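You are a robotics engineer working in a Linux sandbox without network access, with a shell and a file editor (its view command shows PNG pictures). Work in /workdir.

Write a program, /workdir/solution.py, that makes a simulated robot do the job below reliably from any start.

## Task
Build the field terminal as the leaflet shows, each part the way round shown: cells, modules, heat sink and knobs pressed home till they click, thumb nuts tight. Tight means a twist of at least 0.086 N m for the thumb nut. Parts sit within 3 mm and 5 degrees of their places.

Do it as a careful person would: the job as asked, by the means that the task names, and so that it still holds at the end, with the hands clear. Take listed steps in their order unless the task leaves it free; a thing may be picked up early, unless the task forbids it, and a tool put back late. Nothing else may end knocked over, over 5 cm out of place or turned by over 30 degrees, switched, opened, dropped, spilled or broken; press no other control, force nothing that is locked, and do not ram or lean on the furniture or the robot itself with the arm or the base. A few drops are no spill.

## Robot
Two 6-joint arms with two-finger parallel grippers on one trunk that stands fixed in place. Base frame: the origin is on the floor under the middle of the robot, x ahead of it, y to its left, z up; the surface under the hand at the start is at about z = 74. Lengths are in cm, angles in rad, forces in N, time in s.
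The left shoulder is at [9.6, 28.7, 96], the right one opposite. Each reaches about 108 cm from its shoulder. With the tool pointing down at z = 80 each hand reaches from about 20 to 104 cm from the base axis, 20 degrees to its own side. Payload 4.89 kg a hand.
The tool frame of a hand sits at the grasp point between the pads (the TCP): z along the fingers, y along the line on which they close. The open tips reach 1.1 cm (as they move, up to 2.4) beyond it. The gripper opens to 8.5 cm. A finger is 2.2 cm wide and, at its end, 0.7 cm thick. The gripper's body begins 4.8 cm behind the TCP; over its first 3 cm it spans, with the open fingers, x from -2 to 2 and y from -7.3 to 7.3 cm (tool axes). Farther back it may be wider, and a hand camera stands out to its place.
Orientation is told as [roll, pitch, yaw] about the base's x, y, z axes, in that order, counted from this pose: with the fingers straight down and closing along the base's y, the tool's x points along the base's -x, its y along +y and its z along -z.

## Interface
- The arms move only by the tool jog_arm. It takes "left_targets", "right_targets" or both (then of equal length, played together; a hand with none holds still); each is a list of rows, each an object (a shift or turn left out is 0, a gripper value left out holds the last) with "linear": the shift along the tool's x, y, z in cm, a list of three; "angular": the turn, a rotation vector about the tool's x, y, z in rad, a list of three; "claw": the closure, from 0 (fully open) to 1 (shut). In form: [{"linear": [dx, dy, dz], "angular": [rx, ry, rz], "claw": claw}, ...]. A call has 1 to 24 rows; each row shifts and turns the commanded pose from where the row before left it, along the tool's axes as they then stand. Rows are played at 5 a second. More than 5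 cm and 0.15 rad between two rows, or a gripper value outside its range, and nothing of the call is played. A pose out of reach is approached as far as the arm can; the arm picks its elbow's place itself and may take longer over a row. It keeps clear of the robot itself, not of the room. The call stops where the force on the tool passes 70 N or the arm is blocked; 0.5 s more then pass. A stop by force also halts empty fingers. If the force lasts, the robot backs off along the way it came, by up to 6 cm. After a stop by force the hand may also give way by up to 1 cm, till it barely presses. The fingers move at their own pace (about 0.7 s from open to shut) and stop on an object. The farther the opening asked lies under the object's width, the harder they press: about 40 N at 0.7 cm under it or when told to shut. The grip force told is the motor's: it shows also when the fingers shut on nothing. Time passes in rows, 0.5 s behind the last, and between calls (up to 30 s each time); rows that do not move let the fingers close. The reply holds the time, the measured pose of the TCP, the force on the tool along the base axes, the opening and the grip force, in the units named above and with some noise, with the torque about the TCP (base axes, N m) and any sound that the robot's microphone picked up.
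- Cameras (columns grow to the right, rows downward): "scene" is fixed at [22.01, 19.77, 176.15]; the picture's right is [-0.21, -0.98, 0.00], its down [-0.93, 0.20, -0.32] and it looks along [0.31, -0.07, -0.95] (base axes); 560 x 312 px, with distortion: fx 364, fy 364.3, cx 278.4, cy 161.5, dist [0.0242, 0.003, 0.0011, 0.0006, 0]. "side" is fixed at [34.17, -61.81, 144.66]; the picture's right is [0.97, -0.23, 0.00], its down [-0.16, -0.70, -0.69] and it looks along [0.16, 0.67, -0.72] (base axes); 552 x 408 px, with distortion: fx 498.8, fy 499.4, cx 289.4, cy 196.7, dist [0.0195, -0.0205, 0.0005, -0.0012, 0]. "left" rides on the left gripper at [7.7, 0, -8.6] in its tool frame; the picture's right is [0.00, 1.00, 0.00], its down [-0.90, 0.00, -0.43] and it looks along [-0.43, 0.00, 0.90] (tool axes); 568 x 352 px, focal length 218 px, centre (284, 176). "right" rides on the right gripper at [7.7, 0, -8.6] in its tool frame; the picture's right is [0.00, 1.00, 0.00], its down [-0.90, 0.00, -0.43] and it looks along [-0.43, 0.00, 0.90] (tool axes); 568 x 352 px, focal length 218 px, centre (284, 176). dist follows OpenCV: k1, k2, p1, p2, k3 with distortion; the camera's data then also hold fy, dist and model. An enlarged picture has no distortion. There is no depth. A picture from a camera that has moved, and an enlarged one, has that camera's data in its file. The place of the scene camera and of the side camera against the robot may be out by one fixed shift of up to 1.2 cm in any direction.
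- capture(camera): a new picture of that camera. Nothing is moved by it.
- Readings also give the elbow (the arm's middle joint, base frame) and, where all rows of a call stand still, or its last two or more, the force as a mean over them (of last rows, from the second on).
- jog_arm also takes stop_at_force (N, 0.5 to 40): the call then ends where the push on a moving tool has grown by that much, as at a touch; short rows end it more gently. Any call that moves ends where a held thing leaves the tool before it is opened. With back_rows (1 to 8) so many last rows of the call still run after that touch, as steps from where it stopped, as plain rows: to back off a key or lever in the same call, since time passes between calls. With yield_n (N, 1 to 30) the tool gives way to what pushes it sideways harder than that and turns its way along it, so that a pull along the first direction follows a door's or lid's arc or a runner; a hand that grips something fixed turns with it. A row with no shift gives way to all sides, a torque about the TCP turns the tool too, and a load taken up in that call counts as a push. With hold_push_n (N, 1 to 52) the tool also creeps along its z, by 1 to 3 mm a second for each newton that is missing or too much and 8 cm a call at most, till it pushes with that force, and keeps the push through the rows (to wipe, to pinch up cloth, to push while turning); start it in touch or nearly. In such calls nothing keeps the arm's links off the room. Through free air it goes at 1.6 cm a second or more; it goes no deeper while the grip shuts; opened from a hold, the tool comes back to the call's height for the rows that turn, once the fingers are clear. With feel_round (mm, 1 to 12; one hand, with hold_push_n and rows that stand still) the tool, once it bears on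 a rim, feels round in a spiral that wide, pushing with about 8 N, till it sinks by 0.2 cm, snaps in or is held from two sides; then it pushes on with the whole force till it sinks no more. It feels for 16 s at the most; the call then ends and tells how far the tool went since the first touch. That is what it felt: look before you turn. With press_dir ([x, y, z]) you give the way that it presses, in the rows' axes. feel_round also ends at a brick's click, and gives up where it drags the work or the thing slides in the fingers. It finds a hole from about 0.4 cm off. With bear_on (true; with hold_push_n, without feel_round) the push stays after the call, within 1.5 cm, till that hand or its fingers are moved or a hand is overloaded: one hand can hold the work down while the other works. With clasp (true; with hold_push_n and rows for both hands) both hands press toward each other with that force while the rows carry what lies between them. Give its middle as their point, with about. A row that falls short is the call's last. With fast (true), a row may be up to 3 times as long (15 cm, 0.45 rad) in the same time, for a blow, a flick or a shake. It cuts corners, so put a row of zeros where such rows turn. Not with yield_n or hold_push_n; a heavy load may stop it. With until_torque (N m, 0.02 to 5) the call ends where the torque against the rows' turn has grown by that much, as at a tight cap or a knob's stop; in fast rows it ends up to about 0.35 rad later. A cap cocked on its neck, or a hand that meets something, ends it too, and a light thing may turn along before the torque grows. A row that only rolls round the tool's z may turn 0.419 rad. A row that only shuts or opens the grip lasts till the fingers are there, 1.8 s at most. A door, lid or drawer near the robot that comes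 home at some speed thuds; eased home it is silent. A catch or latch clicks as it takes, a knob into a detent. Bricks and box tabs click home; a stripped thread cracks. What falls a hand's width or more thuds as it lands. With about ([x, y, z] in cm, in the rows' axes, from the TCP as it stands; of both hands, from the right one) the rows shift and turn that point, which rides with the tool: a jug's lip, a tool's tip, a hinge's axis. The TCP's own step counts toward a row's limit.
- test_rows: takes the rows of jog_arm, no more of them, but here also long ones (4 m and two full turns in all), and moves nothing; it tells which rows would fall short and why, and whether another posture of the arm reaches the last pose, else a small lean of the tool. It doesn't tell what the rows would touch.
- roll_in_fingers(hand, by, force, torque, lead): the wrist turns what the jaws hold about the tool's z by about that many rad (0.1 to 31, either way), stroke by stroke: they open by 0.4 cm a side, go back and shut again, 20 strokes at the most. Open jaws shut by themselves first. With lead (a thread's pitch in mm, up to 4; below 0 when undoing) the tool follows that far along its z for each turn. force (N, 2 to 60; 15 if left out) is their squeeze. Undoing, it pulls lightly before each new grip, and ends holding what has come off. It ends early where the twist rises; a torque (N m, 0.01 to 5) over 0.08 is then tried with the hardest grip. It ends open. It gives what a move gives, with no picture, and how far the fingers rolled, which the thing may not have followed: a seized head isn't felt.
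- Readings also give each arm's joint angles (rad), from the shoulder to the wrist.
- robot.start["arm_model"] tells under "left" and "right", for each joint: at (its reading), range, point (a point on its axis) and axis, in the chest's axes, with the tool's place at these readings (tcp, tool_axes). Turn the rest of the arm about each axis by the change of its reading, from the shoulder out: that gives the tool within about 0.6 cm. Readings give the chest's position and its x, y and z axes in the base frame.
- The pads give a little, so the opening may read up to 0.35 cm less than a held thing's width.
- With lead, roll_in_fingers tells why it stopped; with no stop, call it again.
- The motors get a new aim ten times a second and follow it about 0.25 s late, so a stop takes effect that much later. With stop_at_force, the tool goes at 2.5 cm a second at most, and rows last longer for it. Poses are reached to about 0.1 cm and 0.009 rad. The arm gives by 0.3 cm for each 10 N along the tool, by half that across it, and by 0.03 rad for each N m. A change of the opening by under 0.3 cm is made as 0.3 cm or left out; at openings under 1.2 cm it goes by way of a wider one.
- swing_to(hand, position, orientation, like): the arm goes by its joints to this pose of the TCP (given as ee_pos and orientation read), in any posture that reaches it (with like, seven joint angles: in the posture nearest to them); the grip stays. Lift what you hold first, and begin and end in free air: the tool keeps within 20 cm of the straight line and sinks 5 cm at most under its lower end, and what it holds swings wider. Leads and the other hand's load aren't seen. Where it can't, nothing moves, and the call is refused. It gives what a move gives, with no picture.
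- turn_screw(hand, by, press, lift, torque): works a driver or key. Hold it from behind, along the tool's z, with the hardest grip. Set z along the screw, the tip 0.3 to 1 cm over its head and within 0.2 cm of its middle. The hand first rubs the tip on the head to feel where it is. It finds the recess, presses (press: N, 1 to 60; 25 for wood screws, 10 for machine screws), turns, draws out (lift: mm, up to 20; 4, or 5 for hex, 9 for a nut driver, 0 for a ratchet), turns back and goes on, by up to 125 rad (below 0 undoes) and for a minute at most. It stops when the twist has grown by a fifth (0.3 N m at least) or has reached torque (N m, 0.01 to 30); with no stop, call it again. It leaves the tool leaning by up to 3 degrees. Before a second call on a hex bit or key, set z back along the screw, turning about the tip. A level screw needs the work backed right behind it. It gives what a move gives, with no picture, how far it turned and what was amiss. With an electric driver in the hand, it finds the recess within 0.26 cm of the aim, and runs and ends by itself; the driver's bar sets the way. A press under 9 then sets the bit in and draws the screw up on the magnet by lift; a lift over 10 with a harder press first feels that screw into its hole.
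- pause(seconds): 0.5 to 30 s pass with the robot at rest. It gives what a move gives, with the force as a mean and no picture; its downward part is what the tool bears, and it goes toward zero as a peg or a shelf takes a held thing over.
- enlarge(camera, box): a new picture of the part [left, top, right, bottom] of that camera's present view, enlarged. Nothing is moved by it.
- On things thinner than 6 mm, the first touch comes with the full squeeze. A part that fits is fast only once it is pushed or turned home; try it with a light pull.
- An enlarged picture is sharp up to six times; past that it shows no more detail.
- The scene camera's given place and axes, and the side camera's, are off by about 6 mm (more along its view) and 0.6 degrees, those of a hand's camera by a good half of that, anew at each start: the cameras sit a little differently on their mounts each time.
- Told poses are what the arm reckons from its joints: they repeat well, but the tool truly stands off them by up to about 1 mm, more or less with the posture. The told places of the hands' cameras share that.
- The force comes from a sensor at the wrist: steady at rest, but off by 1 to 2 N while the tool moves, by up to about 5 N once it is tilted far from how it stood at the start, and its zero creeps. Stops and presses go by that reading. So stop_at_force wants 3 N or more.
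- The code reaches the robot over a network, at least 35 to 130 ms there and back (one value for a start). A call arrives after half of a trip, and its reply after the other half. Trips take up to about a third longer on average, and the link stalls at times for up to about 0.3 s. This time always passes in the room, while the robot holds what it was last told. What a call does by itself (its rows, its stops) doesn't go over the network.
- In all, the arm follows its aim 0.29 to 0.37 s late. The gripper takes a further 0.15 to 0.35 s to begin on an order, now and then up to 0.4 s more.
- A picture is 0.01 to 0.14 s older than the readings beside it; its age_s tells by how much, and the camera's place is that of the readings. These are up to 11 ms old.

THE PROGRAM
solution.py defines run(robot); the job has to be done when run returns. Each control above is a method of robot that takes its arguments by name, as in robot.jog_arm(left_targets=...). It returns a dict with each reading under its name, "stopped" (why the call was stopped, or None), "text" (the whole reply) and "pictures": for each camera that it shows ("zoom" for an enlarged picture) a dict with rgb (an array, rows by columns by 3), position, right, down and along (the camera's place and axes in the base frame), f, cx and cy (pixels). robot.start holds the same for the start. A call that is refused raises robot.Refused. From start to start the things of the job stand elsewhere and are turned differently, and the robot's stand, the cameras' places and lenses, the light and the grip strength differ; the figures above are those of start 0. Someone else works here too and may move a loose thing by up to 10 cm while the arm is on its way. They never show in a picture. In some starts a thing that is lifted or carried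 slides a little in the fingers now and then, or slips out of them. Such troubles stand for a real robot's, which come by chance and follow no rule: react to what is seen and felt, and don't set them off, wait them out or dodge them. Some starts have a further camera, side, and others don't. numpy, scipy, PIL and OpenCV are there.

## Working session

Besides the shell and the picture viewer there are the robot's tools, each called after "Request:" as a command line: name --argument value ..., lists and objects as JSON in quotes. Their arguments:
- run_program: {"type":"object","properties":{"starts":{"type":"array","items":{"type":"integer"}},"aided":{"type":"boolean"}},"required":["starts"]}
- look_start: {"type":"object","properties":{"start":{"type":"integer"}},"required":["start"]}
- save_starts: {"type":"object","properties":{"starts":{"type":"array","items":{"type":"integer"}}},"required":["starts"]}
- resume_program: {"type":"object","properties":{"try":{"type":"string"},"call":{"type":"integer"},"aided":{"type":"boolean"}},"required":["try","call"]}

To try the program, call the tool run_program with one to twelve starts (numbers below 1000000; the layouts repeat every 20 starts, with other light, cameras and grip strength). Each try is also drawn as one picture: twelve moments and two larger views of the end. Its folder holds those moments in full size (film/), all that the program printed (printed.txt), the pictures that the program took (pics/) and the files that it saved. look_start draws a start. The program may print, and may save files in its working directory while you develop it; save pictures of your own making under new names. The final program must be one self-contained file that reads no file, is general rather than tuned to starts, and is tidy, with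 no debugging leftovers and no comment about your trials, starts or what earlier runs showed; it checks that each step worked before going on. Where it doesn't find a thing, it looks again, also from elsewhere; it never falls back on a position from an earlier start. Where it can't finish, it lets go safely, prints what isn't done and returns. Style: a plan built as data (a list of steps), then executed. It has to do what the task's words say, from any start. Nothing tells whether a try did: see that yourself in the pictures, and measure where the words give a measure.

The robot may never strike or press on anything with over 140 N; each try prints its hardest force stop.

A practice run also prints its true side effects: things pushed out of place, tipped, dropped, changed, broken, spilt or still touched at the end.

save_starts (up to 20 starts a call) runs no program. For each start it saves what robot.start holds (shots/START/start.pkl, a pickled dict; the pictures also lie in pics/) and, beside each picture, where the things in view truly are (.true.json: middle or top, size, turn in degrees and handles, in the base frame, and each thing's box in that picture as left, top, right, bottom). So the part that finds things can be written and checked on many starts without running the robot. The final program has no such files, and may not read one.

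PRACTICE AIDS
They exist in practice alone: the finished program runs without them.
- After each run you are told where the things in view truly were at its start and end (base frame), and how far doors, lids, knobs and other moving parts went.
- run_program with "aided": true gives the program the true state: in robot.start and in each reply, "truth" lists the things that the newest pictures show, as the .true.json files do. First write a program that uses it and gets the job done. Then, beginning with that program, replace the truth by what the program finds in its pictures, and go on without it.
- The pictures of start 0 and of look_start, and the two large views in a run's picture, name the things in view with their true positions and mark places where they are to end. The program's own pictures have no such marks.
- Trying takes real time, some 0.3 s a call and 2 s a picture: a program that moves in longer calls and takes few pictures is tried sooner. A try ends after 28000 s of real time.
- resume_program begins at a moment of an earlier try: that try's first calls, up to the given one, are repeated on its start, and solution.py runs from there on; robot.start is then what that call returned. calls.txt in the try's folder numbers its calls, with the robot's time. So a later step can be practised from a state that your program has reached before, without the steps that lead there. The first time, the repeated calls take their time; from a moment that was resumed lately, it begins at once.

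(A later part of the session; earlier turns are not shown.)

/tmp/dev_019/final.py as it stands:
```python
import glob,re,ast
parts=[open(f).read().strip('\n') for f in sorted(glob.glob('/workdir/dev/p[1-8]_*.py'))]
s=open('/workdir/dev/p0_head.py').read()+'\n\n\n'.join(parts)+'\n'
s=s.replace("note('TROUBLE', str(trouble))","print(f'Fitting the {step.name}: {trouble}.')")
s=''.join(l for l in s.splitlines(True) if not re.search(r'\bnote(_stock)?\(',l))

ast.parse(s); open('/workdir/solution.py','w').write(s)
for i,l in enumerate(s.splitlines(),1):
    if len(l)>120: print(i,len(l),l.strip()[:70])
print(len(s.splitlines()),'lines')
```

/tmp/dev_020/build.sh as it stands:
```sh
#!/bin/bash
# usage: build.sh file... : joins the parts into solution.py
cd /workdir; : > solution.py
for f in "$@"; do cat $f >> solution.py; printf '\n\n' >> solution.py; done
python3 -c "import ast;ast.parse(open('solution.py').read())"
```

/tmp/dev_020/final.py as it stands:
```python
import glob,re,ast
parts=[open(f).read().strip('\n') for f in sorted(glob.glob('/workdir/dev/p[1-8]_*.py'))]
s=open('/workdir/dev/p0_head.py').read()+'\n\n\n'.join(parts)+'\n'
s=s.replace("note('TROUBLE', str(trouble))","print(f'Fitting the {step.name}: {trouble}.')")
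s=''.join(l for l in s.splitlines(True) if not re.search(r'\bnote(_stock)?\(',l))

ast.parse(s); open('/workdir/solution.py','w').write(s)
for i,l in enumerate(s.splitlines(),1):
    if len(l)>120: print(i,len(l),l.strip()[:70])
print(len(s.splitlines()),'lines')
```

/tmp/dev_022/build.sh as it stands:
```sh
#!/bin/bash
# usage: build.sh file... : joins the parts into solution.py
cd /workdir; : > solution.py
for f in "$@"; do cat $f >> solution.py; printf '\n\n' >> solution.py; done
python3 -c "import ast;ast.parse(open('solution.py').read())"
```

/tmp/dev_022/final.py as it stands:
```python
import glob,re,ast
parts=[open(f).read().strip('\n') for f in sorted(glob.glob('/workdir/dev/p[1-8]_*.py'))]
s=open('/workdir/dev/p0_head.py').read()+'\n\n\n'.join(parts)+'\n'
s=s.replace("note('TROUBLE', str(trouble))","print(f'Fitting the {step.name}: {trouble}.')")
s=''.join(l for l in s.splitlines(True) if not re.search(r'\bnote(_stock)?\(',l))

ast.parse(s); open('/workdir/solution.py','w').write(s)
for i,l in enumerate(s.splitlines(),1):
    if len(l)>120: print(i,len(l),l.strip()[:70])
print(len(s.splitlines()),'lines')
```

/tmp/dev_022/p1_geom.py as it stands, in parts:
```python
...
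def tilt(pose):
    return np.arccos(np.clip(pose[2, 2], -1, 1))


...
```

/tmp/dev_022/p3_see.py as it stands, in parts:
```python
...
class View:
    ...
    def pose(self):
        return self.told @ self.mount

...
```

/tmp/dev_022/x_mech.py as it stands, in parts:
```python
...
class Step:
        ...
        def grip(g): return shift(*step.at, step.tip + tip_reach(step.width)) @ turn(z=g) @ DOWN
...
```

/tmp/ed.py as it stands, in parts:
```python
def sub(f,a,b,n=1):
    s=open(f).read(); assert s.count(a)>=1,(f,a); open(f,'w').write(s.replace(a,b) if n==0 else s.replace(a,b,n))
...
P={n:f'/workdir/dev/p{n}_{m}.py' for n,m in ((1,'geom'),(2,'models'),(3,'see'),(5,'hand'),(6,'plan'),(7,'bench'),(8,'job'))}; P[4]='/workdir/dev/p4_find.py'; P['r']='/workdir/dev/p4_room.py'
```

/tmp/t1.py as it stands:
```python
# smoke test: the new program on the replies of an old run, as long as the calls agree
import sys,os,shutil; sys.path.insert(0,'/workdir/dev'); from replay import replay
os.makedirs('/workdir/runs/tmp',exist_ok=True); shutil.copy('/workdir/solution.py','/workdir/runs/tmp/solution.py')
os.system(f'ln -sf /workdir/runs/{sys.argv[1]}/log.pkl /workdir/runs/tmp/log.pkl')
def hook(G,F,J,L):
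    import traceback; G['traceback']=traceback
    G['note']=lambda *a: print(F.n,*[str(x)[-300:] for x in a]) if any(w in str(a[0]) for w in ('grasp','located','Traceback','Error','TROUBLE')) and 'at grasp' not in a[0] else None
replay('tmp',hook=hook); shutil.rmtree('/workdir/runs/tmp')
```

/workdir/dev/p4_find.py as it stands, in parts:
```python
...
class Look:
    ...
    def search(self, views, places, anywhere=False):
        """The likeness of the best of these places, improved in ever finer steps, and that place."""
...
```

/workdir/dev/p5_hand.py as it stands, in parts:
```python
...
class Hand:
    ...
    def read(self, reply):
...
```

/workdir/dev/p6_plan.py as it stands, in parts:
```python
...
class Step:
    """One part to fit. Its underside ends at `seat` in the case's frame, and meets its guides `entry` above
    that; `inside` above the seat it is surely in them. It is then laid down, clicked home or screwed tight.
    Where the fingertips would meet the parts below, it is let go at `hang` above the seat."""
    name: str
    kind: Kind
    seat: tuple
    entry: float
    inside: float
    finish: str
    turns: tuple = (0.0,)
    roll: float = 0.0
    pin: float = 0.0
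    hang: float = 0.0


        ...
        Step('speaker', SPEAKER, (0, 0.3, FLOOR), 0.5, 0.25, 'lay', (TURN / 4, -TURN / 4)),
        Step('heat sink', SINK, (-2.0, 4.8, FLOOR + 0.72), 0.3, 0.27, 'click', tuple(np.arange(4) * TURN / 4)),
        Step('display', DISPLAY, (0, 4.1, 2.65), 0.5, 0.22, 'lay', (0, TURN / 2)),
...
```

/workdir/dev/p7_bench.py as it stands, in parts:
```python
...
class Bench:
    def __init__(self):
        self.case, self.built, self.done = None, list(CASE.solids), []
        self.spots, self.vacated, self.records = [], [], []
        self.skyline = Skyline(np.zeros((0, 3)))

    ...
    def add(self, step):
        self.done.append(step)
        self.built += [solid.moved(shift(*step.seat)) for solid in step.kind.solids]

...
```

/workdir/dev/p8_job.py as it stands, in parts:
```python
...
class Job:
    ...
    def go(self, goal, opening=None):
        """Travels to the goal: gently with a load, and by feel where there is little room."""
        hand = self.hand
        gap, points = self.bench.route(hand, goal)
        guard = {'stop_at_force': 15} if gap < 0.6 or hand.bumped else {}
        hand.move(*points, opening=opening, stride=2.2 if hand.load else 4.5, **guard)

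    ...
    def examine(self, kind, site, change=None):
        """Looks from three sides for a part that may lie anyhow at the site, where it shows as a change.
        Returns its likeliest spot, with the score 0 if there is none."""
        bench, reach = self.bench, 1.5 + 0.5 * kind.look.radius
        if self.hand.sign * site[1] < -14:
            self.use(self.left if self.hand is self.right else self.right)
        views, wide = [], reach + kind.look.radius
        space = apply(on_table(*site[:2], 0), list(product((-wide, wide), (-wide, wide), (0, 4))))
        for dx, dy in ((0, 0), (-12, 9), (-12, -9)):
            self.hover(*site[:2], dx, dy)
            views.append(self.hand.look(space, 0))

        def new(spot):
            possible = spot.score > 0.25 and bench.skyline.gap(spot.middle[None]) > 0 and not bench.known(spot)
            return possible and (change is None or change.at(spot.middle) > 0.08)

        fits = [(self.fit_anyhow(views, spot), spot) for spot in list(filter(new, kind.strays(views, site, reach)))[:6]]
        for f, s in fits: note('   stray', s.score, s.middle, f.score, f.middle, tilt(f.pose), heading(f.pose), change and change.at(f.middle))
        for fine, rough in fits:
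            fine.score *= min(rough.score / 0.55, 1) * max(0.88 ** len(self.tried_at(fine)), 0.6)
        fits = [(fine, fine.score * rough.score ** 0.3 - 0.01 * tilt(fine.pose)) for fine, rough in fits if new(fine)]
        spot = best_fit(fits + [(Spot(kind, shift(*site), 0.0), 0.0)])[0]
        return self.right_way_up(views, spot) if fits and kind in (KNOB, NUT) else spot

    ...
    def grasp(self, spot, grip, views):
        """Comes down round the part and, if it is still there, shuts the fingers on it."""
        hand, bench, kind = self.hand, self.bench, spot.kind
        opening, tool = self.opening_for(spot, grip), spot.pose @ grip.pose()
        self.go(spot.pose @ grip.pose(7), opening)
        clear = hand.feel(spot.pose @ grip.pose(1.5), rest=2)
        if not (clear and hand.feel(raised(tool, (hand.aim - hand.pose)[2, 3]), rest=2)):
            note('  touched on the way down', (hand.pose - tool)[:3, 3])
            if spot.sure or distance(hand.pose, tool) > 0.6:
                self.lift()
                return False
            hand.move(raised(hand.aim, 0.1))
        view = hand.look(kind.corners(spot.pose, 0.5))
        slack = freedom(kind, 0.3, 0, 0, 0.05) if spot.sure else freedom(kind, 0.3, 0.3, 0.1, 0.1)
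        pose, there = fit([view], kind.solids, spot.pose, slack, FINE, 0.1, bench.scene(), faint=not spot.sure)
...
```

```bash
cd /workdir && head -16 runs/023_start63/notes.txt | cut -c1-200; awk '/===== speaker/{f=1} /===== heat/{f=0} f' runs/023_start63/notes.txt | grep -v "  case" | cut -c1-190 | head -70
```

```text
[69 86s] calibrated left [ 0.17 -0.13 -0.12 -0.    0.   -0.   59.2   5.49 -1.51] 0.87
[82 112s] calibrated right [-0.01 -0.45 -0.38  0.   -0.01  0.01 59.2   5.6  -1.52] 0.89
[82 112s] radio module [(0.8, 42.6, -23.0), (0.67, 73.4, 29.9)]
[82 112s] processor module [(0.94, 31.0, -8.7), (0.64, 56.8, -23.6)]
[82 112s] cell [(0.95, 39.6, 14.1), (0.94, 69.0, -17.0)]
[82 112s] speaker [(0.73, 87.6, -21.9), (0.64, 71.1, 30.3)]
[82 112s] heat sink [(0.95, 63.0, -25.6)]
[82 112s] display [(0.84, 39.8, -8.1), (0.52, 53.7, -43.1)]
[82 112s] keyboard [(0.85, 57.8, -9.8)]
[82 112s] face plate [(0.85, 61.4, 27.8)]
[82 112s] knob [(0.89, 73.6, 4.4), (0.87, 44.0, 24.6), (0.52, 98.7, -33.8)]
[82 112s] thumb nut [(0.97, 74.2, 28.4), (0.96, 39.9, 28.9), (0.95, 62.2, 47.0), (0.84, 48.6, 37.6)]
[82 112s] ===== radio module
[85 131s]   grasp [ 42.64 -23.01  74.52] 0.0 ('right', 4.71, 0, 0, 0, 0.0, 2.4)
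[87 135s]   nearby [(0.82, 42.8, -23.2)]
[88 135s]   close look [-0.24  0.12  0.   -0.    0.   -0.09] 0.98
[213 363s] ===== speaker
[221 376s]    stray 0.77 [ 87.44 -21.93  74.7 ] 0.63 [ 87.33 -21.86  75.  ] 0.07 0.0 None
[221 376s]    stray 0.68 [ 86.98 -22.2   75.55] 0.63 [ 87.35 -21.85  74.97] 0.06 0.0 None
[221 376s]    stray 0.65 [ 86.64 -21.97  74.95] 0.74 [ 87.46 -21.93  74.61] 3.09 3.12 None
[221 376s]    stray 0.65 [ 87.23 -21.94  74.55] 0.72 [ 87.44 -21.92  74.65] 3.06 -3.14 None
[221 376s]    stray 0.57 [ 86.85 -21.22  74.  ] 0.73 [ 87.48 -21.94  74.58] 3.12 2.57 None
[221 376s]    stray 0.54 [ 87.88 -22.39  74.3 ] 0.63 [ 87.3  -21.89  74.82] 2.7 -0.81 None
[221 376s]   located 0.74 [ 87.46 -21.93  74.61] 3.09 False
[228 392s]    stray 0.55 [71.62 27.44 74.3 ] 0.15 [71.61 27.7  75.29] 0.52 0.0 None
[228 392s]    stray 0.55 [71.28 28.08 75.05] 0.16 [71.58 27.86 75.32] 0.55 0.06 None
[228 392s]    stray 0.29 [71.24 27.68 75.3 ] 0.13 [71.4  28.04 75.77] 2.34 -3.12 None
[228 392s]    stray 0.26 [70.7  28.03 76.75] 0.13 [71.4  28.08 75.73] 2.48 -3.09 None
[228 392s]   located 0.0 [71.1  30.27 75.3 ] 0.0 True
[234 404s]    stray 0.64 [73.29  4.26 74.3 ] 0.13 [73.24  4.43 74.86] 1.43 -2.16 None
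[234 404s]    stray 0.62 [66.83  9.57 73.35] -0.91 [66.84  9.98 73.38] 3.09 -3.14 None
[234 404s]    stray 0.6 [73.66  3.76 73.7 ] 0.4 [73.65  3.72 74.48] 3.02 -3.14 None
[234 404s]    stray 0.53 [72.33  3.81 76.  ] -0.21 [73.67  3.83 74.22] 0.52 0.06 None
[234 404s]    stray 0.52 [72.84  4.   75.  ] -0.32 [73.98  4.2  74.14] 0.64 0.27 None
[234 404s]    stray 0.39 [66.74  9.06 74.2 ] 0.36 [66.78  9.95 75.06] 1.84 1.69 None
[234 404s]   located 0.4 [73.65  3.72 74.48] 3.02 False
[240 416s]    stray 0.51 [67.4  20.86 74.85] 0.25 [67.82 21.27 75.99] 1.5 0.13 None
[240 416s]    stray 0.5 [68.6  21.05 74.8 ] 0.29 [68.55 21.45 76.27] 1.36 0.16 None
[240 416s]    stray 0.34 [69.25 23.5  74.5 ] 0.34 [69.61 23.8  75.56] 2.5 3.09 None
[240 416s]    stray 0.31 [67.62 23.19 73.55] -0.71 [67.01 23.   73.63] 2.84 -3.12 None
[240 416s]    stray 0.28 [66.35 21.22 75.1 ] 0.31 [66.4  21.13 76.29] 1.33 -1.41 None
[240 416s]    stray 0.28 [67.   21.34 75.1 ] 0.26 [66.73 21.13 75.09] 1.85 1.74 None
[240 416s]   located 0.26 [68.55 21.45 76.27] 1.36 False
[247 432s]    stray 0.4 [ 46.97 -23.07  75.35] 0.4 [ 47.53 -22.93  76.56] 1.19 0.37 None
[247 432s]    stray 0.38 [ 46.31 -22.58  77.1 ] 0.34 [ 46.87 -21.7   78.32] 1.2 -0.08 None
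[247 432s]   located 0.29 [ 47.53 -22.93  76.56] 1.19 False
[302 488s] speaker [(0.71, 87.6, -21.9), (0.71, 43.5, 24.1)]
[302 488s] heat sink [(0.95, 63.0, -25.6)]
[302 488s] display [(0.84, 39.8, -8.1), (0.52, 53.7, -43.1)]
[302 488s] keyboard [(0.85, 57.8, -9.8)]
[302 488s] face plate [(0.85, 61.4, 27.8)]
[302 488s] knob [(0.89, 73.6, 4.4), (0.87, 44.0, 24.6), (0.52, 98.7, -33.8)]
[302 488s] thumb nut [(0.97, 74.2, 28.4), (0.96, 39.9, 28.9), (0.95, 62.2, 47.0), (0.84, 48.6, 37.6)]
[309 502s]    stray 0.77 [ 87.34 -21.94  74.85] 0.66 [ 87.33 -21.83  74.97] 0.07 -0.0 None
[309 502s]    stray 0.65 [ 87.43 -21.87  74.25] 0.71 [ 87.46 -21.94  74.6 ] 3.1 -3.14 None
[309 502s]    stray 0.65 [ 86.69 -21.92  74.85] 0.7 [ 87.45 -21.93  74.62] 3.09 3.12 None
[309 502s]    stray 0.57 [ 86.69 -21.4   74.1 ] 0.71 [ 87.42 -21.9   74.68] 3.04 2.54 None
[309 502s]    stray 0.53 [ 88.05 -19.45  74.75] 0.15 [ 87.45 -19.5   75.76] 0.17 0.05 None
[309 502s]    stray 0.52 [ 87.04 -22.06  75.4 ] 0.62 [ 87.3  -21.91  75.  ] 2.44 -0.74 None
[309 502s]   located 0.66 [ 87.33 -21.83  74.97] 0.07 True
[309 502s]   grasp [ 87.37 -21.83  74.65] 0.0 ('right', 1.57, 0, -0.5, 0, 0.0, 1.2)
[311 510s]   nearby [(0.61, 87.4, -21.8)]
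[312 510s]   close look [-0.1   0.12 -0.    0.    0.    0.  ] 1.0
[316 518s]   at grasp [-0.   -0.05  0.06  0.   -0.   -0.  ] tool [-0.1  -0.01 -0.05] 0.97
[317 520s]   shut 2.6 31.7 [0.9 0.  1.3]
[318 520s]   load [-0.07  0.   -0.  ]/0.92 [-0.07  0.01 -0.01]/0.92 [-0.07  0.25 -0.13]/0.88 [ 0.04 -0.    0.  ]
[318 520s]   slide [-0.    0.07  0.  ]
[322 535s]   put down [ 64.42 -16.96  74.08] 0.01 -0.49
[324 540s]   grasp [ 64.42 -16.96  74.65] 0.0 ('right', 0.52, 0, 0, 0, 0.0, 2.4)
[326 544s]   nearby [(0.94, 64.5, -16.9)]
[327 544s]   close look [0.01 0.06 0.   0.   0.   0.78] 1.0
[327 544s]   grasp [ 64.46 -16.93  74.65] 0.0 ('right', 6.02, 0, 0, 0, 0.0, 2.4)
[329 546s]   nearby [(0.94, 64.5, -16.9)]
[330 546s]   close look [-0. -0.  0.  0. -0. -0.] 1.0
[334 554s]   at grasp [-0.02 -0.07  0.02 -0.   -0.   -0.  ] tool [ 0.03 -0.03  0.05] 0.99
[335 556s]   shut 2.6 29.7 [0.1 0.4 0.2]
[336 556s]   load [ 0.    0.02 -0.  ]/0.98 [ 0.    0.02 -0.  ]/0.98 [ 0.09 -0.01 -0.08]/0.95 [-0.02 -0.06 -0.  ]
[336 556s]   slide [0.01 0.02 0.  ]
[342 569s]   load [-0.03 -0.04 -0.  ]/0.98 [-0.   -0.05 -0.04]/0.98 [-0.02 -0.04  0.01]/0.95 [-0.01 -0.05 -0.  ]
[342 569s]   slide [ 0.02 -0.05  0.  ]
[346 576s]   align [ 0.02 -0.01 -0.01] [ 0. -0.  0.]
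[347 579s]   touch [0.04 0.01 0.02] [0.2 0.4 1. ]
[348 581s]   push [0.05 0.03 0.01] [-1.1 -1.2  6.6]
[355 590s]   seated [-0.02  0.03  0.    0.    0.01  0.  ] 0.89
```

```bash
cd /workdir && cat > /tmp/k8.py <<'E'
import glob,re,sys
for f in sorted(glob.glob('/workdir/runs/0[12]*/notes.txt')):
    if f.split('/')[3]<'016': continue
    cur=None; out=[]
    for l in open(f):
        m=re.search(r'===== (.*)',l)
        if m: cur=m.group(1)
        if cur and cur.startswith(sys.argv[1]):
            m=re.search(r'touch \[(.*?)\]',l)
            if m: out.append('t'+m.group(1).split()[2])
            m=re.search(r'push \[(.*?)\]',l)
            if m: out.append('p'+m.group(1).split()[2])
            m=re.search(r'push (\d+) (\S+)',l)
            if m: out.append(f'{m.group(1)}N:{m.group(2)}')
            if 'TROUBLE' in l: out.append('TROUBLE')
    if out: print(f.split('/')[3],' '.join(out)[:170])
E
python3 /tmp/k8.py heat; grep -n "def sink_shape" -A10 dev/p2_models.py; grep -n "def processor_shape" -A10 dev/p2_models.py; grep -n "def speaker_shape" -A8 dev/p2_models.py
```

```text
016_start15 TROUBLE t0.2 15N:0.18 25N:0.07
016_start2 TROUBLE t0.26 15N:0.14
016_start3 TROUBLE TROUBLE TROUBLE
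016_start6 TROUBLE t0.26 15N:0.23 25N:0.11
018_start20 t0.25 15N:0.23 25N:0.07
018_start21 t0.21 15N:0.18 25N:0.09
018_start23 t0.24 15N:0.21 25N:0.08
018_start24 t0.24 15N:0.2 25N:0.09
018_start25 t0.26 15N:0.23 25N:-0.06
018_start27 t0.23 15N:0.2 25N:-0.03
018_start29 t0.2 15N:0.17 25N:0.07
018_start30 t0.22 15N:0.16 25N:-0.01
018_start31 t0.2 15N:0.17 25N:0.03
018_start32 t0.25 15N:0.12
018_start33 t0.27 p0.21 15N:0.17 25N:0.09
018_start34 t0.27 15N:0.24 25N:0.12
020_start55 t0.2 15N:0.17 25N:0.05
020_start60 t0.22 15N:0.19 25N:0.09
020_start62 t0.17 15N:0.14 25N:0.07
020_start63 t0.23 15N:0.2 25N:0.11
020_start64 t0.18 15N:0.15 25N:-0.05
020_start65 t0.21 15N:0.18 25N:0.1
020_start66 t0.27 15N:0.24 25N:-0.08
020_start67 t0.25 15N:0.22 25N:0.11
020_start69 t0.24 15N:0.21 25N:0.14
020_start70 t0.23 15N:0.2 25N:0.1
022_start73 t0.23 15N:0.21 25N:0.06
022_start75 t0.21 15N:0.18 25N:0.05
022_start81 t0.27 15N:0.24 25N:0.12
023_start63 t0.26 15N:0.22 25N:0.12
023_start73 t0.21 15N:0.18 25N:0.02
023_start75 TROUBLE t0.27 15N:0.25 25N:0.13
023_start79 t0.22 15N:0.19 25N:-0.02
023_start80 t0.21 15N:0.18 25N:0.09
023_start81 t0.22 15N:0.19 25N:0.09
023_start82 t0.44 p0.4 t0.39 p0.36 t0.41 p0.38 t0.36 p0.33 t0.38 p0.35 t0.5 p0.49 t0.32 p0.3 t0.34 p0.31 t0.34 p0.32 TROUBLE t0.3 p0.29 t0.29 p0.28 t0.26 15N:0.23 25N:0.08
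023_start83 TROUBLE t0.24 15N:0.22 25N:-0.01
023_start84 t0.3 p0.28 t0.29 p0.27 t0.29 p0.27 t0.29 p0.27 t0.28 p0.26 15N:0.25 25N:0.16
023_start85 t0.24 15N:0.12
023_start86 t0.27 p0.26 t0.28 p0.24 15N:0.23 25N:0.16
023_start87 t0.21 15N:0.18 25N:0.07
52:def sink_shape():
53-    grid = np.linspace(-1.155, 1.155, 6)
54-    return [box(0, 0, 2.6, 2.6, 0, 0.25, COPPER, foot=True)] + [
55-        box(x, y, 0.3, 0.3, 0.25, 1.12, COPPER) for x in grid for y in grid]
56-
57-
58-def speaker_shape():
59-    return [disc(0, 0, 2.6, 0, 1.25, BLACK, foot=True), disc(0, 0, 2.12, 1.25, 1.3, STEEL, shiny=True)]
60-
61-
62-def cell_shape():
41:def processor_shape():
42-    return [box(0, 0, 3, 2, 0, 0.38, BLACK, traced=False), box(0, 0, 4.21, 3.2, 0.38, 0.53, CRIMSON),
43-            box(-1.73, 0, 0.5, 2.6, 0.53, 0.92, WHITE), box(0.3, 0, 1.96, 1.96, 0.53, 0.72, STEEL, shiny=True),
44-            *frame(0.3, 0, 3.09, 3.09, 0.21, 0.53, 0.96, BLACK)]
45-
46-
47-def radio_shape():
48-    return [box(0, 0, 1.4, 2, 0, 0.38, BLACK, traced=False), box(0, 0, 2.41, 3.2, 0.38, 0.53, NAVY),
49-            box(0, 1.15, 1.8, 0.5, 0.53, 0.78, YELLOW), box(0, -0.45, 2.16, 2.04, 0.53, 1.03, STEEL, shiny=True)]
50-
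51-
58:def speaker_shape():
59-    return [disc(0, 0, 2.6, 0, 1.25, BLACK, foot=True), disc(0, 0, 2.12, 1.25, 1.3, STEEL, shiny=True)]
60-
61-
62-def cell_shape():
63-    solids = [disc(0, 0, 1.46, -3.275, -3.255, STEEL, shiny=True, foot=True),
64-              disc(0, 0, 1.6, -3.255, -3.17, BLUE, top=1.8, foot=True), disc(0, 0, 1.8, -3.17, 2.105, BLUE),
65-              disc(0, 0, 1.8, 2.105, 3.07, RED), disc(0, 0, 1.8, 3.07, 3.155, RED, top=1.6),
66-              disc(0, 0, 0.79, 3.155, 3.275, STEEL, shiny=True)]
```

```bash
cd /workdir && for k in radio processor front back speaker display keyboard face knob thumb; do echo "== $k"; python3 /tmp/k8.py $k | grep -E "^02" | sed 's/^[0-9]*_start[0-9]* //; s/[0-9]*N:[-0-9.]* *//g; s/TROUBLE/X/g' | tr '\n' '|' | cut -c1-900; echo; done
```

```text
== radio
t0.11 |t0.22 |t0.08 |t0.23 |t0.12 |t0.17 |t0.15 |t0.17 |t0.13 |t0.16 |t0.22 |t0.2 |t0.17 |t0.07 |X t0.21 |t0.11 |t0.15 |t0.19 |t0.2 |t0.17 |t0.1 |t0.15 |t0.1 |t0.12 |t0.1 |

== processor
t0.18 |t0.19 |t0.16 |t0.14 |t0.19 |t0.08 |t0.2 |t0.12 |t0.15 |t0.13 |t0.13 |t0.13 |t0.13 |t0.28 |t0.62 p0.61 X t0.15 |X t0.2 |t0.19 |t0.16 |t0.13 |t0.17 |t0.15 |t0.13 |t0.16 |t0.11 |t0.29 |

== front
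t0.67 |t0.64 |t0.65 |t0.68 |t0.63 |t0.57 |t0.66 |t0.61 |t0.6 |t0.6 |X t0.57 |t0.66 |t0.6 |t0.68 |t0.66 |t0.67 |t0.55 |t0.63 |t0.67 |t0.65 |t0.62 |t1.19 p0.61 |X t0.59 |t0.65 |t0.54 |

== back
t0.68 |t0.69 |t0.66 |t0.66 |t0.75 |t0.63 |t0.64 |t0.51 |X t0.6 |t0.61 |t0.67 |t0.74 |t0.64 |t0.59 |t0.67 |X t0.66 |t0.65 |t0.61 |t0.64 |t0.55 |t0.65 |t0.71 |t0.62 |t0.6 |t0.69 |

== speaker
t0.05 p0.04|t0.05 p0.03|t0.02 p0.01|t-0. p-0.01|t0.02 p0.01|t0.13 p0.12|t0.1 p0.08|t-0.03 p-0.04|t0.01 p-0.01|t0.07 p0.02|t0.63 p0.24|t0.04 p0.03|t0.1 p0.09|t0.02 p0.01|t0.09 p0.08|t0.01 p0.|t-0.01 p-0.02|t0.07 p0.06|t0.11 p0.1|t0.07 p0.06|t0.06 p0.05|t0.05 p0.03|t0.05 p0.04|t0.06 p0.04|t0.05 p0.04|

== display
t0.02 p0.01|t-0. p-0.02|t0.07 p0.07|t0.06 p0.05|t0.09 p0.07|t0.08 p0.06|t0.01 p-0.|t0.05 p0.05|t0.08 p0.06|t0.05 p0.04|t0.06 p0.06|t0.33 p0.31 t0.06 p0.05|t0. p-0.01|t0.05 p0.05|t0.06 p0.05|t0.04 p0.04|t0.06 p0.04|t0.03 p0.03|t0.03 p0.02|t0.03 p0.03|t0.01 p0.01|t0.03 p0.02|X t0.05 p0.04|t0.1 p0.09|t0.04 p0.04|

== keyboard
t0. p0.|t0.41 p0.01|t0.02 p-0.|t-0.02 p-0.02|t-0.02 p-0.05|t-0.03 p-0.04|t-0.05 p-0.07|t0. p0.|t-0.01 p-0.02|t-0.01 p-0.03|t0.01 p-0.01|t0.02 p0.02|t-0.05 p-0.06|t0.04 p0.03|t0.02 p-0.03|t-0.05 p-0.06|t0.01 p0.01|t-0.06 p-0.07|t-0. p-0.01|t0. p0.|t-0.01 p-0.02|t0.03 p0.01|t0.03 p0.03|t0.02 p-0.02|t0. p-0.01|

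== face
t0.42|t0.47|t0.39|t0.39|t0.42|t0.4|t0.46|t1.54 p1.49 t0.37|t0.36|t0.34|t0.42|t0.36|t0.44|t0.42|t0.48|t0.39|t0.48|t0.39|t0.42|t0.44|t0.42|t0.54|t0.48|t0.42|t0.36|

== knob
t0.77 p0.76 t0.78 p0.22 t0.71 p0.15 |t0.81 p0.8 t0.82 p0.18 t0.77 p0.76 t0.19 |t0.15 t0.14 |t0.24 t0.16 |t0.1 t0.13 |t0.24 t0.68 p0.09 |t0.15 t0.19 |t0.05 t0.64 p0.19 |t0.12 t0.88 p0.87 t0.9 p0.88 t0.92 p0.91 t0.29 |t0.21 t0.71 p0.13 |t0.08 t0.14 |t0.15 t0.09 |t0.09 t0.14 |t0.75 p0.14 X t0.1 |t0.78 p0.2 t0.21 |t0.22 t0.17 |t0.75 p0.19 t0.79 p0.76 t0.74 p0.18 |t0.11 t0.18 |X t0.82 p0.81 t0.88 p0.87 t0.24 t0.19 |t0.16 t0.21 |t0.76 p0.15 t0.14 |t0.8 p0.79 t0.75 p0.17 t0.16 |t0.78 p0.17 t0.14 |t0.11 t0.76 p0.14 |t0.16 t0.17 |

== thumb
t0.46 t0.41 t0.46 t0.41|t0.43 t0.55 t0.42 t0.46|t0.32 t0.42 X t0.38 t0.48|t0.46 t0.53 t0.52 X t0.42|t0.37 t0.45 t0.49 t0.37|t0.48 t0.48 t0.39 t0.43|t0.48 t0.53 t0.49 t0.41|t0.41 t0.36 t0.43 t0.45|t0.45 t0.43 t0.47 t0.47|t0.42 t0.83 p0.82 t0.51 t0.73 p0.38 t0.82 p0.48|t0.43 t0.5 t0.41 t0.47|t0.42 t0.44 t0.41 X|t0.43 t0.42 t0.64 p0.58 t0.96 p0.94 t0.95 p0.95 t0.63 p0.62 t0.64 p0.64 t1. p1. t0.98 p0.97 t0.98 p0.97 t1.01 p0.91 t0.98 p0.98 X t0.89 p0.61 t0.97 p0.96 t0.66 p0.6|t0.43 t0.49 t0.4 X t0.34|t0.45 t0.46 t0.43 t0.5|t0.43 t0.45 t0.42 t0.44|t0.45 t0.42 t0.39 t0.39|t0.43 t0.42 t0.74 p0.46 t0.47|t0.45 t0.49 t0.48 t0.49|t0.42 t0.42 t0.48 t0.43|t0.42 t0.63 p0.25 t0.47 t0.48|t0.52 t0.5 t0.46 t0.36|t0.52 t0.41 t0.47 t0.5|t0.45 t0.5 t0.44 t0.45|t0.46 t0.44 t0.42 t0.45|
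```

```bash
cd /workdir && cp -r dev /tmp/dev_023 && cat > /tmp/e24.py <<'E'
exec(open('/tmp/ed.py').read())
sub(P[6],"FLOOR + 0.72), 0.3, 0.27, 'click'","FLOOR + 0.72), 0.3, 0.55, 'click'")
sub(P[6],"that; `inside` above the seat it is surely in them. It is then laid down, clicked home or screwed tight.","that; `inside` above the seat it counts as in them. It is then laid down, clicked home or screwed tight.")
sub(P[7],"self.spots, self.vacated, self.records = [], [], []","self.spots, self.vacated, self.records, self.touched = [], [], [], set()")
sub(P[8],"""        fits = [(fine, fine.score * rough.score ** 0.3 - 0.01 * tilt(fine.pose)) for fine, rough in fits if new(fine)]
""","""        doubt = 0.01 if kind in bench.touched else 0.1
        fits = [(fine, fine.score * rough.score ** 0.3 - doubt * tilt(fine.pose)) for fine, rough in fits if new(fine)]
""")
sub(P[8],"""        self.go(spot.pose @ grip.pose(7), opening)
""","""        self.go(spot.pose @ grip.pose(7), opening)
        bench.touched.add(kind)
""")
E
python3 /tmp/e24.py && python3 dev/final.py && cat dev/p3_see.py | sed -n 1,167p
```

```text
1955 lines
# ----------------------------------------------------------------------------
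# Pictures, and fitting shapes to the edges in them
# ----------------------------------------------------------------------------

class View:
    """One picture of a hand camera. `mount` corrects the camera's told place."""

    def __init__(self, picture, mount, clutter):
        self.rgb = picture['rgb']
        self.f, self.centre = picture['f'], np.array([picture['cx'], picture['cy']]) - 0.5
        self.size = np.array(self.rgb.shape[1::-1])
        self.told = shift(*picture['position'])
        axes = np.c_[picture['right'], picture['down'], picture['along']]
        self.told[:3, :3] = Rotation.from_matrix(axes).as_matrix()
        self.mount, self.clutter = mount, list(clutter)
        self.blurs, self.tones, self.hidden = {}, None, None

    @property
    def pose(self):
        return self.told @ self.mount

    def pixels(self, points):
        return self.centre + self.f * points[..., :2] / np.maximum(points[..., 2:], 0.1)

    def project(self, points):
        return self.pixels(apply(inv(self.pose), points))

    def rays(self, pixels):
        flat = (np.asarray(pixels, float) - self.centre) / self.f
        return unit(np.c_[flat, np.ones(len(flat))]) @ self.pose[:3, :3].T

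    def at_height(self, pixels, z):
        rays = self.rays(pixels)
        return self.pose[:3, 3] + rays * (z - self.pose[2, 3]) / np.minimum(rays[:, 2:], -1e-3)

    def inside(self, pixels, margin=0):
        return ((pixels >= margin) & (pixels <= self.size - 1 - margin)).all(-1)

    def shown(self, pixels):
        """Whether these pixels lie in the picture and not behind the hand."""
        if self.hidden is None:
            self.hidden = np.zeros(self.rgb.shape[:2], np.uint8)
            for solids, pose in self.clutter:
                for solid in solids:
                    corners = self.project(apply(pose, solid.corners)).clip(-9999, 9999).astype(np.int32)
                    cv2.fillConvexPoly(self.hidden, cv2.convexHull(corners), 1)
        column, row = np.moveaxis(np.clip(pixels + 0.5, 0, self.size - 1).astype(int), -1, 0)
        return self.inside(pixels) & (self.hidden[row, column] == 0)

    def sample(self, pixels, blur=0.7):
        blur = round(blur * 2) / 2 + 0.2
        if blur not in self.blurs:
            self.blurs[blur] = cv2.GaussianBlur(self.rgb.astype(np.float32), (0, 0), blur)
        return lookup(self.blurs[blur], pixels)


def lookup(image, pixels):
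    flat = np.asarray(pixels, np.float32).reshape(-1, 2)
    grid = np.zeros((len(flat) // 1024 + 1, 1024, 2), np.float32)
    grid.reshape(-1, 2)[:len(flat)] = flat
    values = cv2.remap(image, grid, None, cv2.INTER_LINEAR, borderMode=cv2.BORDER_REPLICATE)
    return values.reshape(len(grid) * 1024, -1)[:len(flat)].reshape(*pixels.shape[:-1], -1)


class Edges:
    """The edges of a shape that a view should show, with the change of colour across each.
    With `faint`, its outline against things of much the same colour is among them."""

    def __init__(self, view, solids, pose, spacing, around=(), faint=False):
        origin = view.pose[:3, 3]
        points, along, across = outline_points(solids, apply(inv(pose), origin), spacing)
        keep = view.inside(view.project(apply(pose, points)), 3)
        points, along, across = points[keep], along[keep], across[keep]
        scene = [(solids, pose)] + list(around) + view.clutter
        sides = apply(pose, np.vstack([points - 0.03 * across, points + 0.03 * across])) - origin
        far, colour, shiny, owner = (a.reshape(2, len(points), *a.shape[1:]) for a in cast(scene, origin, unit(sides)))
        distance = np.linalg.norm(sides[:len(points)], axis=1)
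        change = colour[1] - colour[0]
        keep = (owner[0] == 0) & (np.abs(far[0] - distance) < 0.6) & (far[1] > distance - 0.05)
        contrast = np.linalg.norm(change, axis=1)
        unsigned = faint & (contrast <= 30) & (owner[1] != 0)
        keep &= (contrast > 30) | unsigned
        self.view, self.points, self.along, self.across = view, points[keep], along[keep], across[keep]
        self.change, self.unsigned = unit(change[keep]), (shiny.any(0) | unsigned)[keep]

    def lay(self, to_camera):
        """Pixels, unit normals in the picture and pixels per cm."""
        points = apply(to_camera, self.points)
        pixels = self.view.pixels(points)
        along = unit(self.view.pixels(apply(to_camera, self.points + 0.01 * self.along)) - pixels)
        normals = np.c_[-along[:, 1], along[:, 0]]
        across = self.view.pixels(apply(to_camera, self.points + 0.01 * self.across)) - pixels
        return pixels, normals * np.sign((normals * across).sum(1))[:, None], self.view.f / points[:, 2]

    def strength(self, steps):
        """How well steps of colour (edges along the first axis) suit the edges."""
        signed = np.einsum('nkc,nc->nk', steps, self.change)
        return np.where(self.unsigned[:, None], np.linalg.norm(steps, axis=-1), signed)

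    def search(self, to_camera, reach):
        """Looks across each edge, up to `reach` cm, for the step of colour that suits it."""
        pixels, self.normals, self.scale = self.lay(to_camera)
        stride = np.maximum(reach * self.scale / 12, 0.25)
        offsets = stride[:, None] * np.arange(-14, 15)
        line = pixels[:, None] + offsets[..., None] * self.normals[:, None]
        side = self.normals[:, None, ::-1] * (1, -1) * np.maximum(stride, 1.0)[:, None, None]
        blur = max(0.5, 0.7 * np.median(stride))
        profile = sum(self.view.sample(line + k * side, blur) for k in (-1, 0, 1)) / 3
        steps = (profile[:, 2:] - profile[:, :-2]) * np.maximum(1.0 / stride, 1.0)[:, None, None]
        strength = self.strength(steps)
        inner = strength[:, 1:-1]
        peaks = (inner >= strength[:, :-2]) & (inner > strength[:, 2:]) & (inner > 6)
        merit = peaks * np.sqrt(np.maximum(inner, 0)) * np.exp(-0.5 * (np.arange(-12, 13) / 8) ** 2)
        best, rows = merit.argmax(1), np.arange(len(pixels))
        a, b, c = (strength[rows, best + k] for k in range(3))
        offset = (best - 12 + 0.5 * (a - c) / np.minimum(a - 2 * b + c, -1e-6)) * stride
        self.found = pixels + offset[:, None] * self.normals
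        self.weight = peaks.any(1) * np.clip(b / 30, 0, 1) * self.view.inside(self.found, 2)

    def misses(self, to_camera):
        pixels = self.view.pixels(apply(to_camera, self.points))
        return ((pixels - self.found) * self.normals).sum(1) / self.scale


def solve(groups, place, x, prior, spread, reaches):
    """Adjusts the parameters x till the edges lie on those of the pictures. `place(x, view)` gives the
    shape's pose before the camera. Returns x and the share of the edges that were met. Blur and gloss
    make a thing look a little fatter or thinner, which is allowed for by one more parameter."""
    groups = [g for g in groups if len(g.points)]
    if not groups:
        return x, 0.0
    x, prior, spread = np.r_[x, 0], np.r_[prior, 0], np.r_[spread, 0.015]

    def misses(x):
        return np.concatenate([g.misses(place(x[:-1], g.view)) for g in groups]) + x[-1]

    for reach in reaches:
        for g in groups:
            g.search(place(x[:-1], g.view), reach)
        weight = np.concatenate([g.weight for g in groups])
        noise = np.hypot(0.4 / np.concatenate([g.scale for g in groups]), 0.012)
        base = misses(x)
        slopes = np.array([misses(x + step) - base for step in 1e-4 * np.eye(len(x))]).T / 1e-4
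        step = np.zeros(len(x))
        for width in np.linspace(0.8, 0.25, 6) * reach:
            miss = base + slopes @ step
            trust = weight / (1 + (miss / np.maximum(width, 1.5 * noise)) ** 2) ** 2 / (3 * noise) ** 2
            normal = slopes.T @ (slopes * trust[:, None]) + np.diag(spread ** -2.0)
            step -= np.linalg.solve(normal, slopes.T @ (trust * miss) + (x + step - prior) / spread ** 2)
        x = x + step
    return x[:-1], float(np.mean((weight > 0.2) / (1 + (misses(x) / (2 * noise + 0.02)) ** 4)))


def fit(views, solids, pose, spread, rounds, spacing, around=(), faint=False):
    """The pose near the given one at which the solids suit the views, and the share of edges met.
    `spread` tells how far it may be off: along and about its own axes, through its middle."""
    middle = shift(*np.mean([solid.middle for solid in solids], axis=0))
    x = np.zeros(6)

    def placed(x):
        return pose @ middle @ twist(x) @ inv(middle)

    for reaches in rounds:
        groups = [Edges(view, solids, placed(x), spacing, around, faint) for view in views]
        x, share = solve(groups, lambda x, view: inv(view.pose) @ placed(x), x, np.zeros(6),
                         np.maximum(spread, 1e-4), reaches)
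    return placed(x), share
```

```bash
cd /workdir && cp solution.py /tmp/clean_024.py && bash dev/build.sh dev/p[1-8]_*.py dev/x_rec.py && timeout 500 python3 /tmp/t1.py 023_start83 2>&1 | tail -12 | cut -c1-200
```

```text
287   located 0.8013869478999647 [ 63.07502686 -24.30601801  74.6985454 ] 0.06821492227156997 True
287   grasp [ 63.09907338 -24.33566206  74.56      ] 0.0 ('right', 3.14, 0, 0, 0, 0.0, 2.3)
317   grasp [39.85621223 -8.19009091 74.4       ] 0.0 ('right', 0.0, 0, 0, 0, 0.0, 2.4)
349   grasp [57.35540949 -9.84057484 74.54      ] 0.0 ('right', 3.14, 0, 0, 0, 0.0, 2.4)
379   grasp [61.22918856 27.88677053 75.53      ] 0.0 ('left', 0.0, 0, 0, 0, 0.0, 2.4)
408   grasp [73.45363879  4.2047254  74.6925    ] 0.0 ('left', 6.02, 0, 0, 0, 0.0, 2.3)
441   grasp [43.73383634 24.75311076 74.6925    ] 0.0 ('left', 5.5, 0, 0, 0, 0.0, 2.4)
472   grasp [73.83217725 28.22835059 74.535     ] 0.0 ('left', 5.76, 0, 0, 0, 0.0, 2.4)
513   grasp [62.07254448 47.02891003 74.535     ] 0.0 ('left', 0.0, 0, 0, 0, 0.0, 2.5)
555   grasp [39.61613608 28.81563218 74.535     ] 0.0 ('left', 0.0, 0, 0, 0, 0.0, 2.4)
595   grasp [48.41561869 37.66720936 74.535     ] 0.0 ('left', 0.26, 0, 0, 0, 0.0, 2.5)
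The terminal is built.
```

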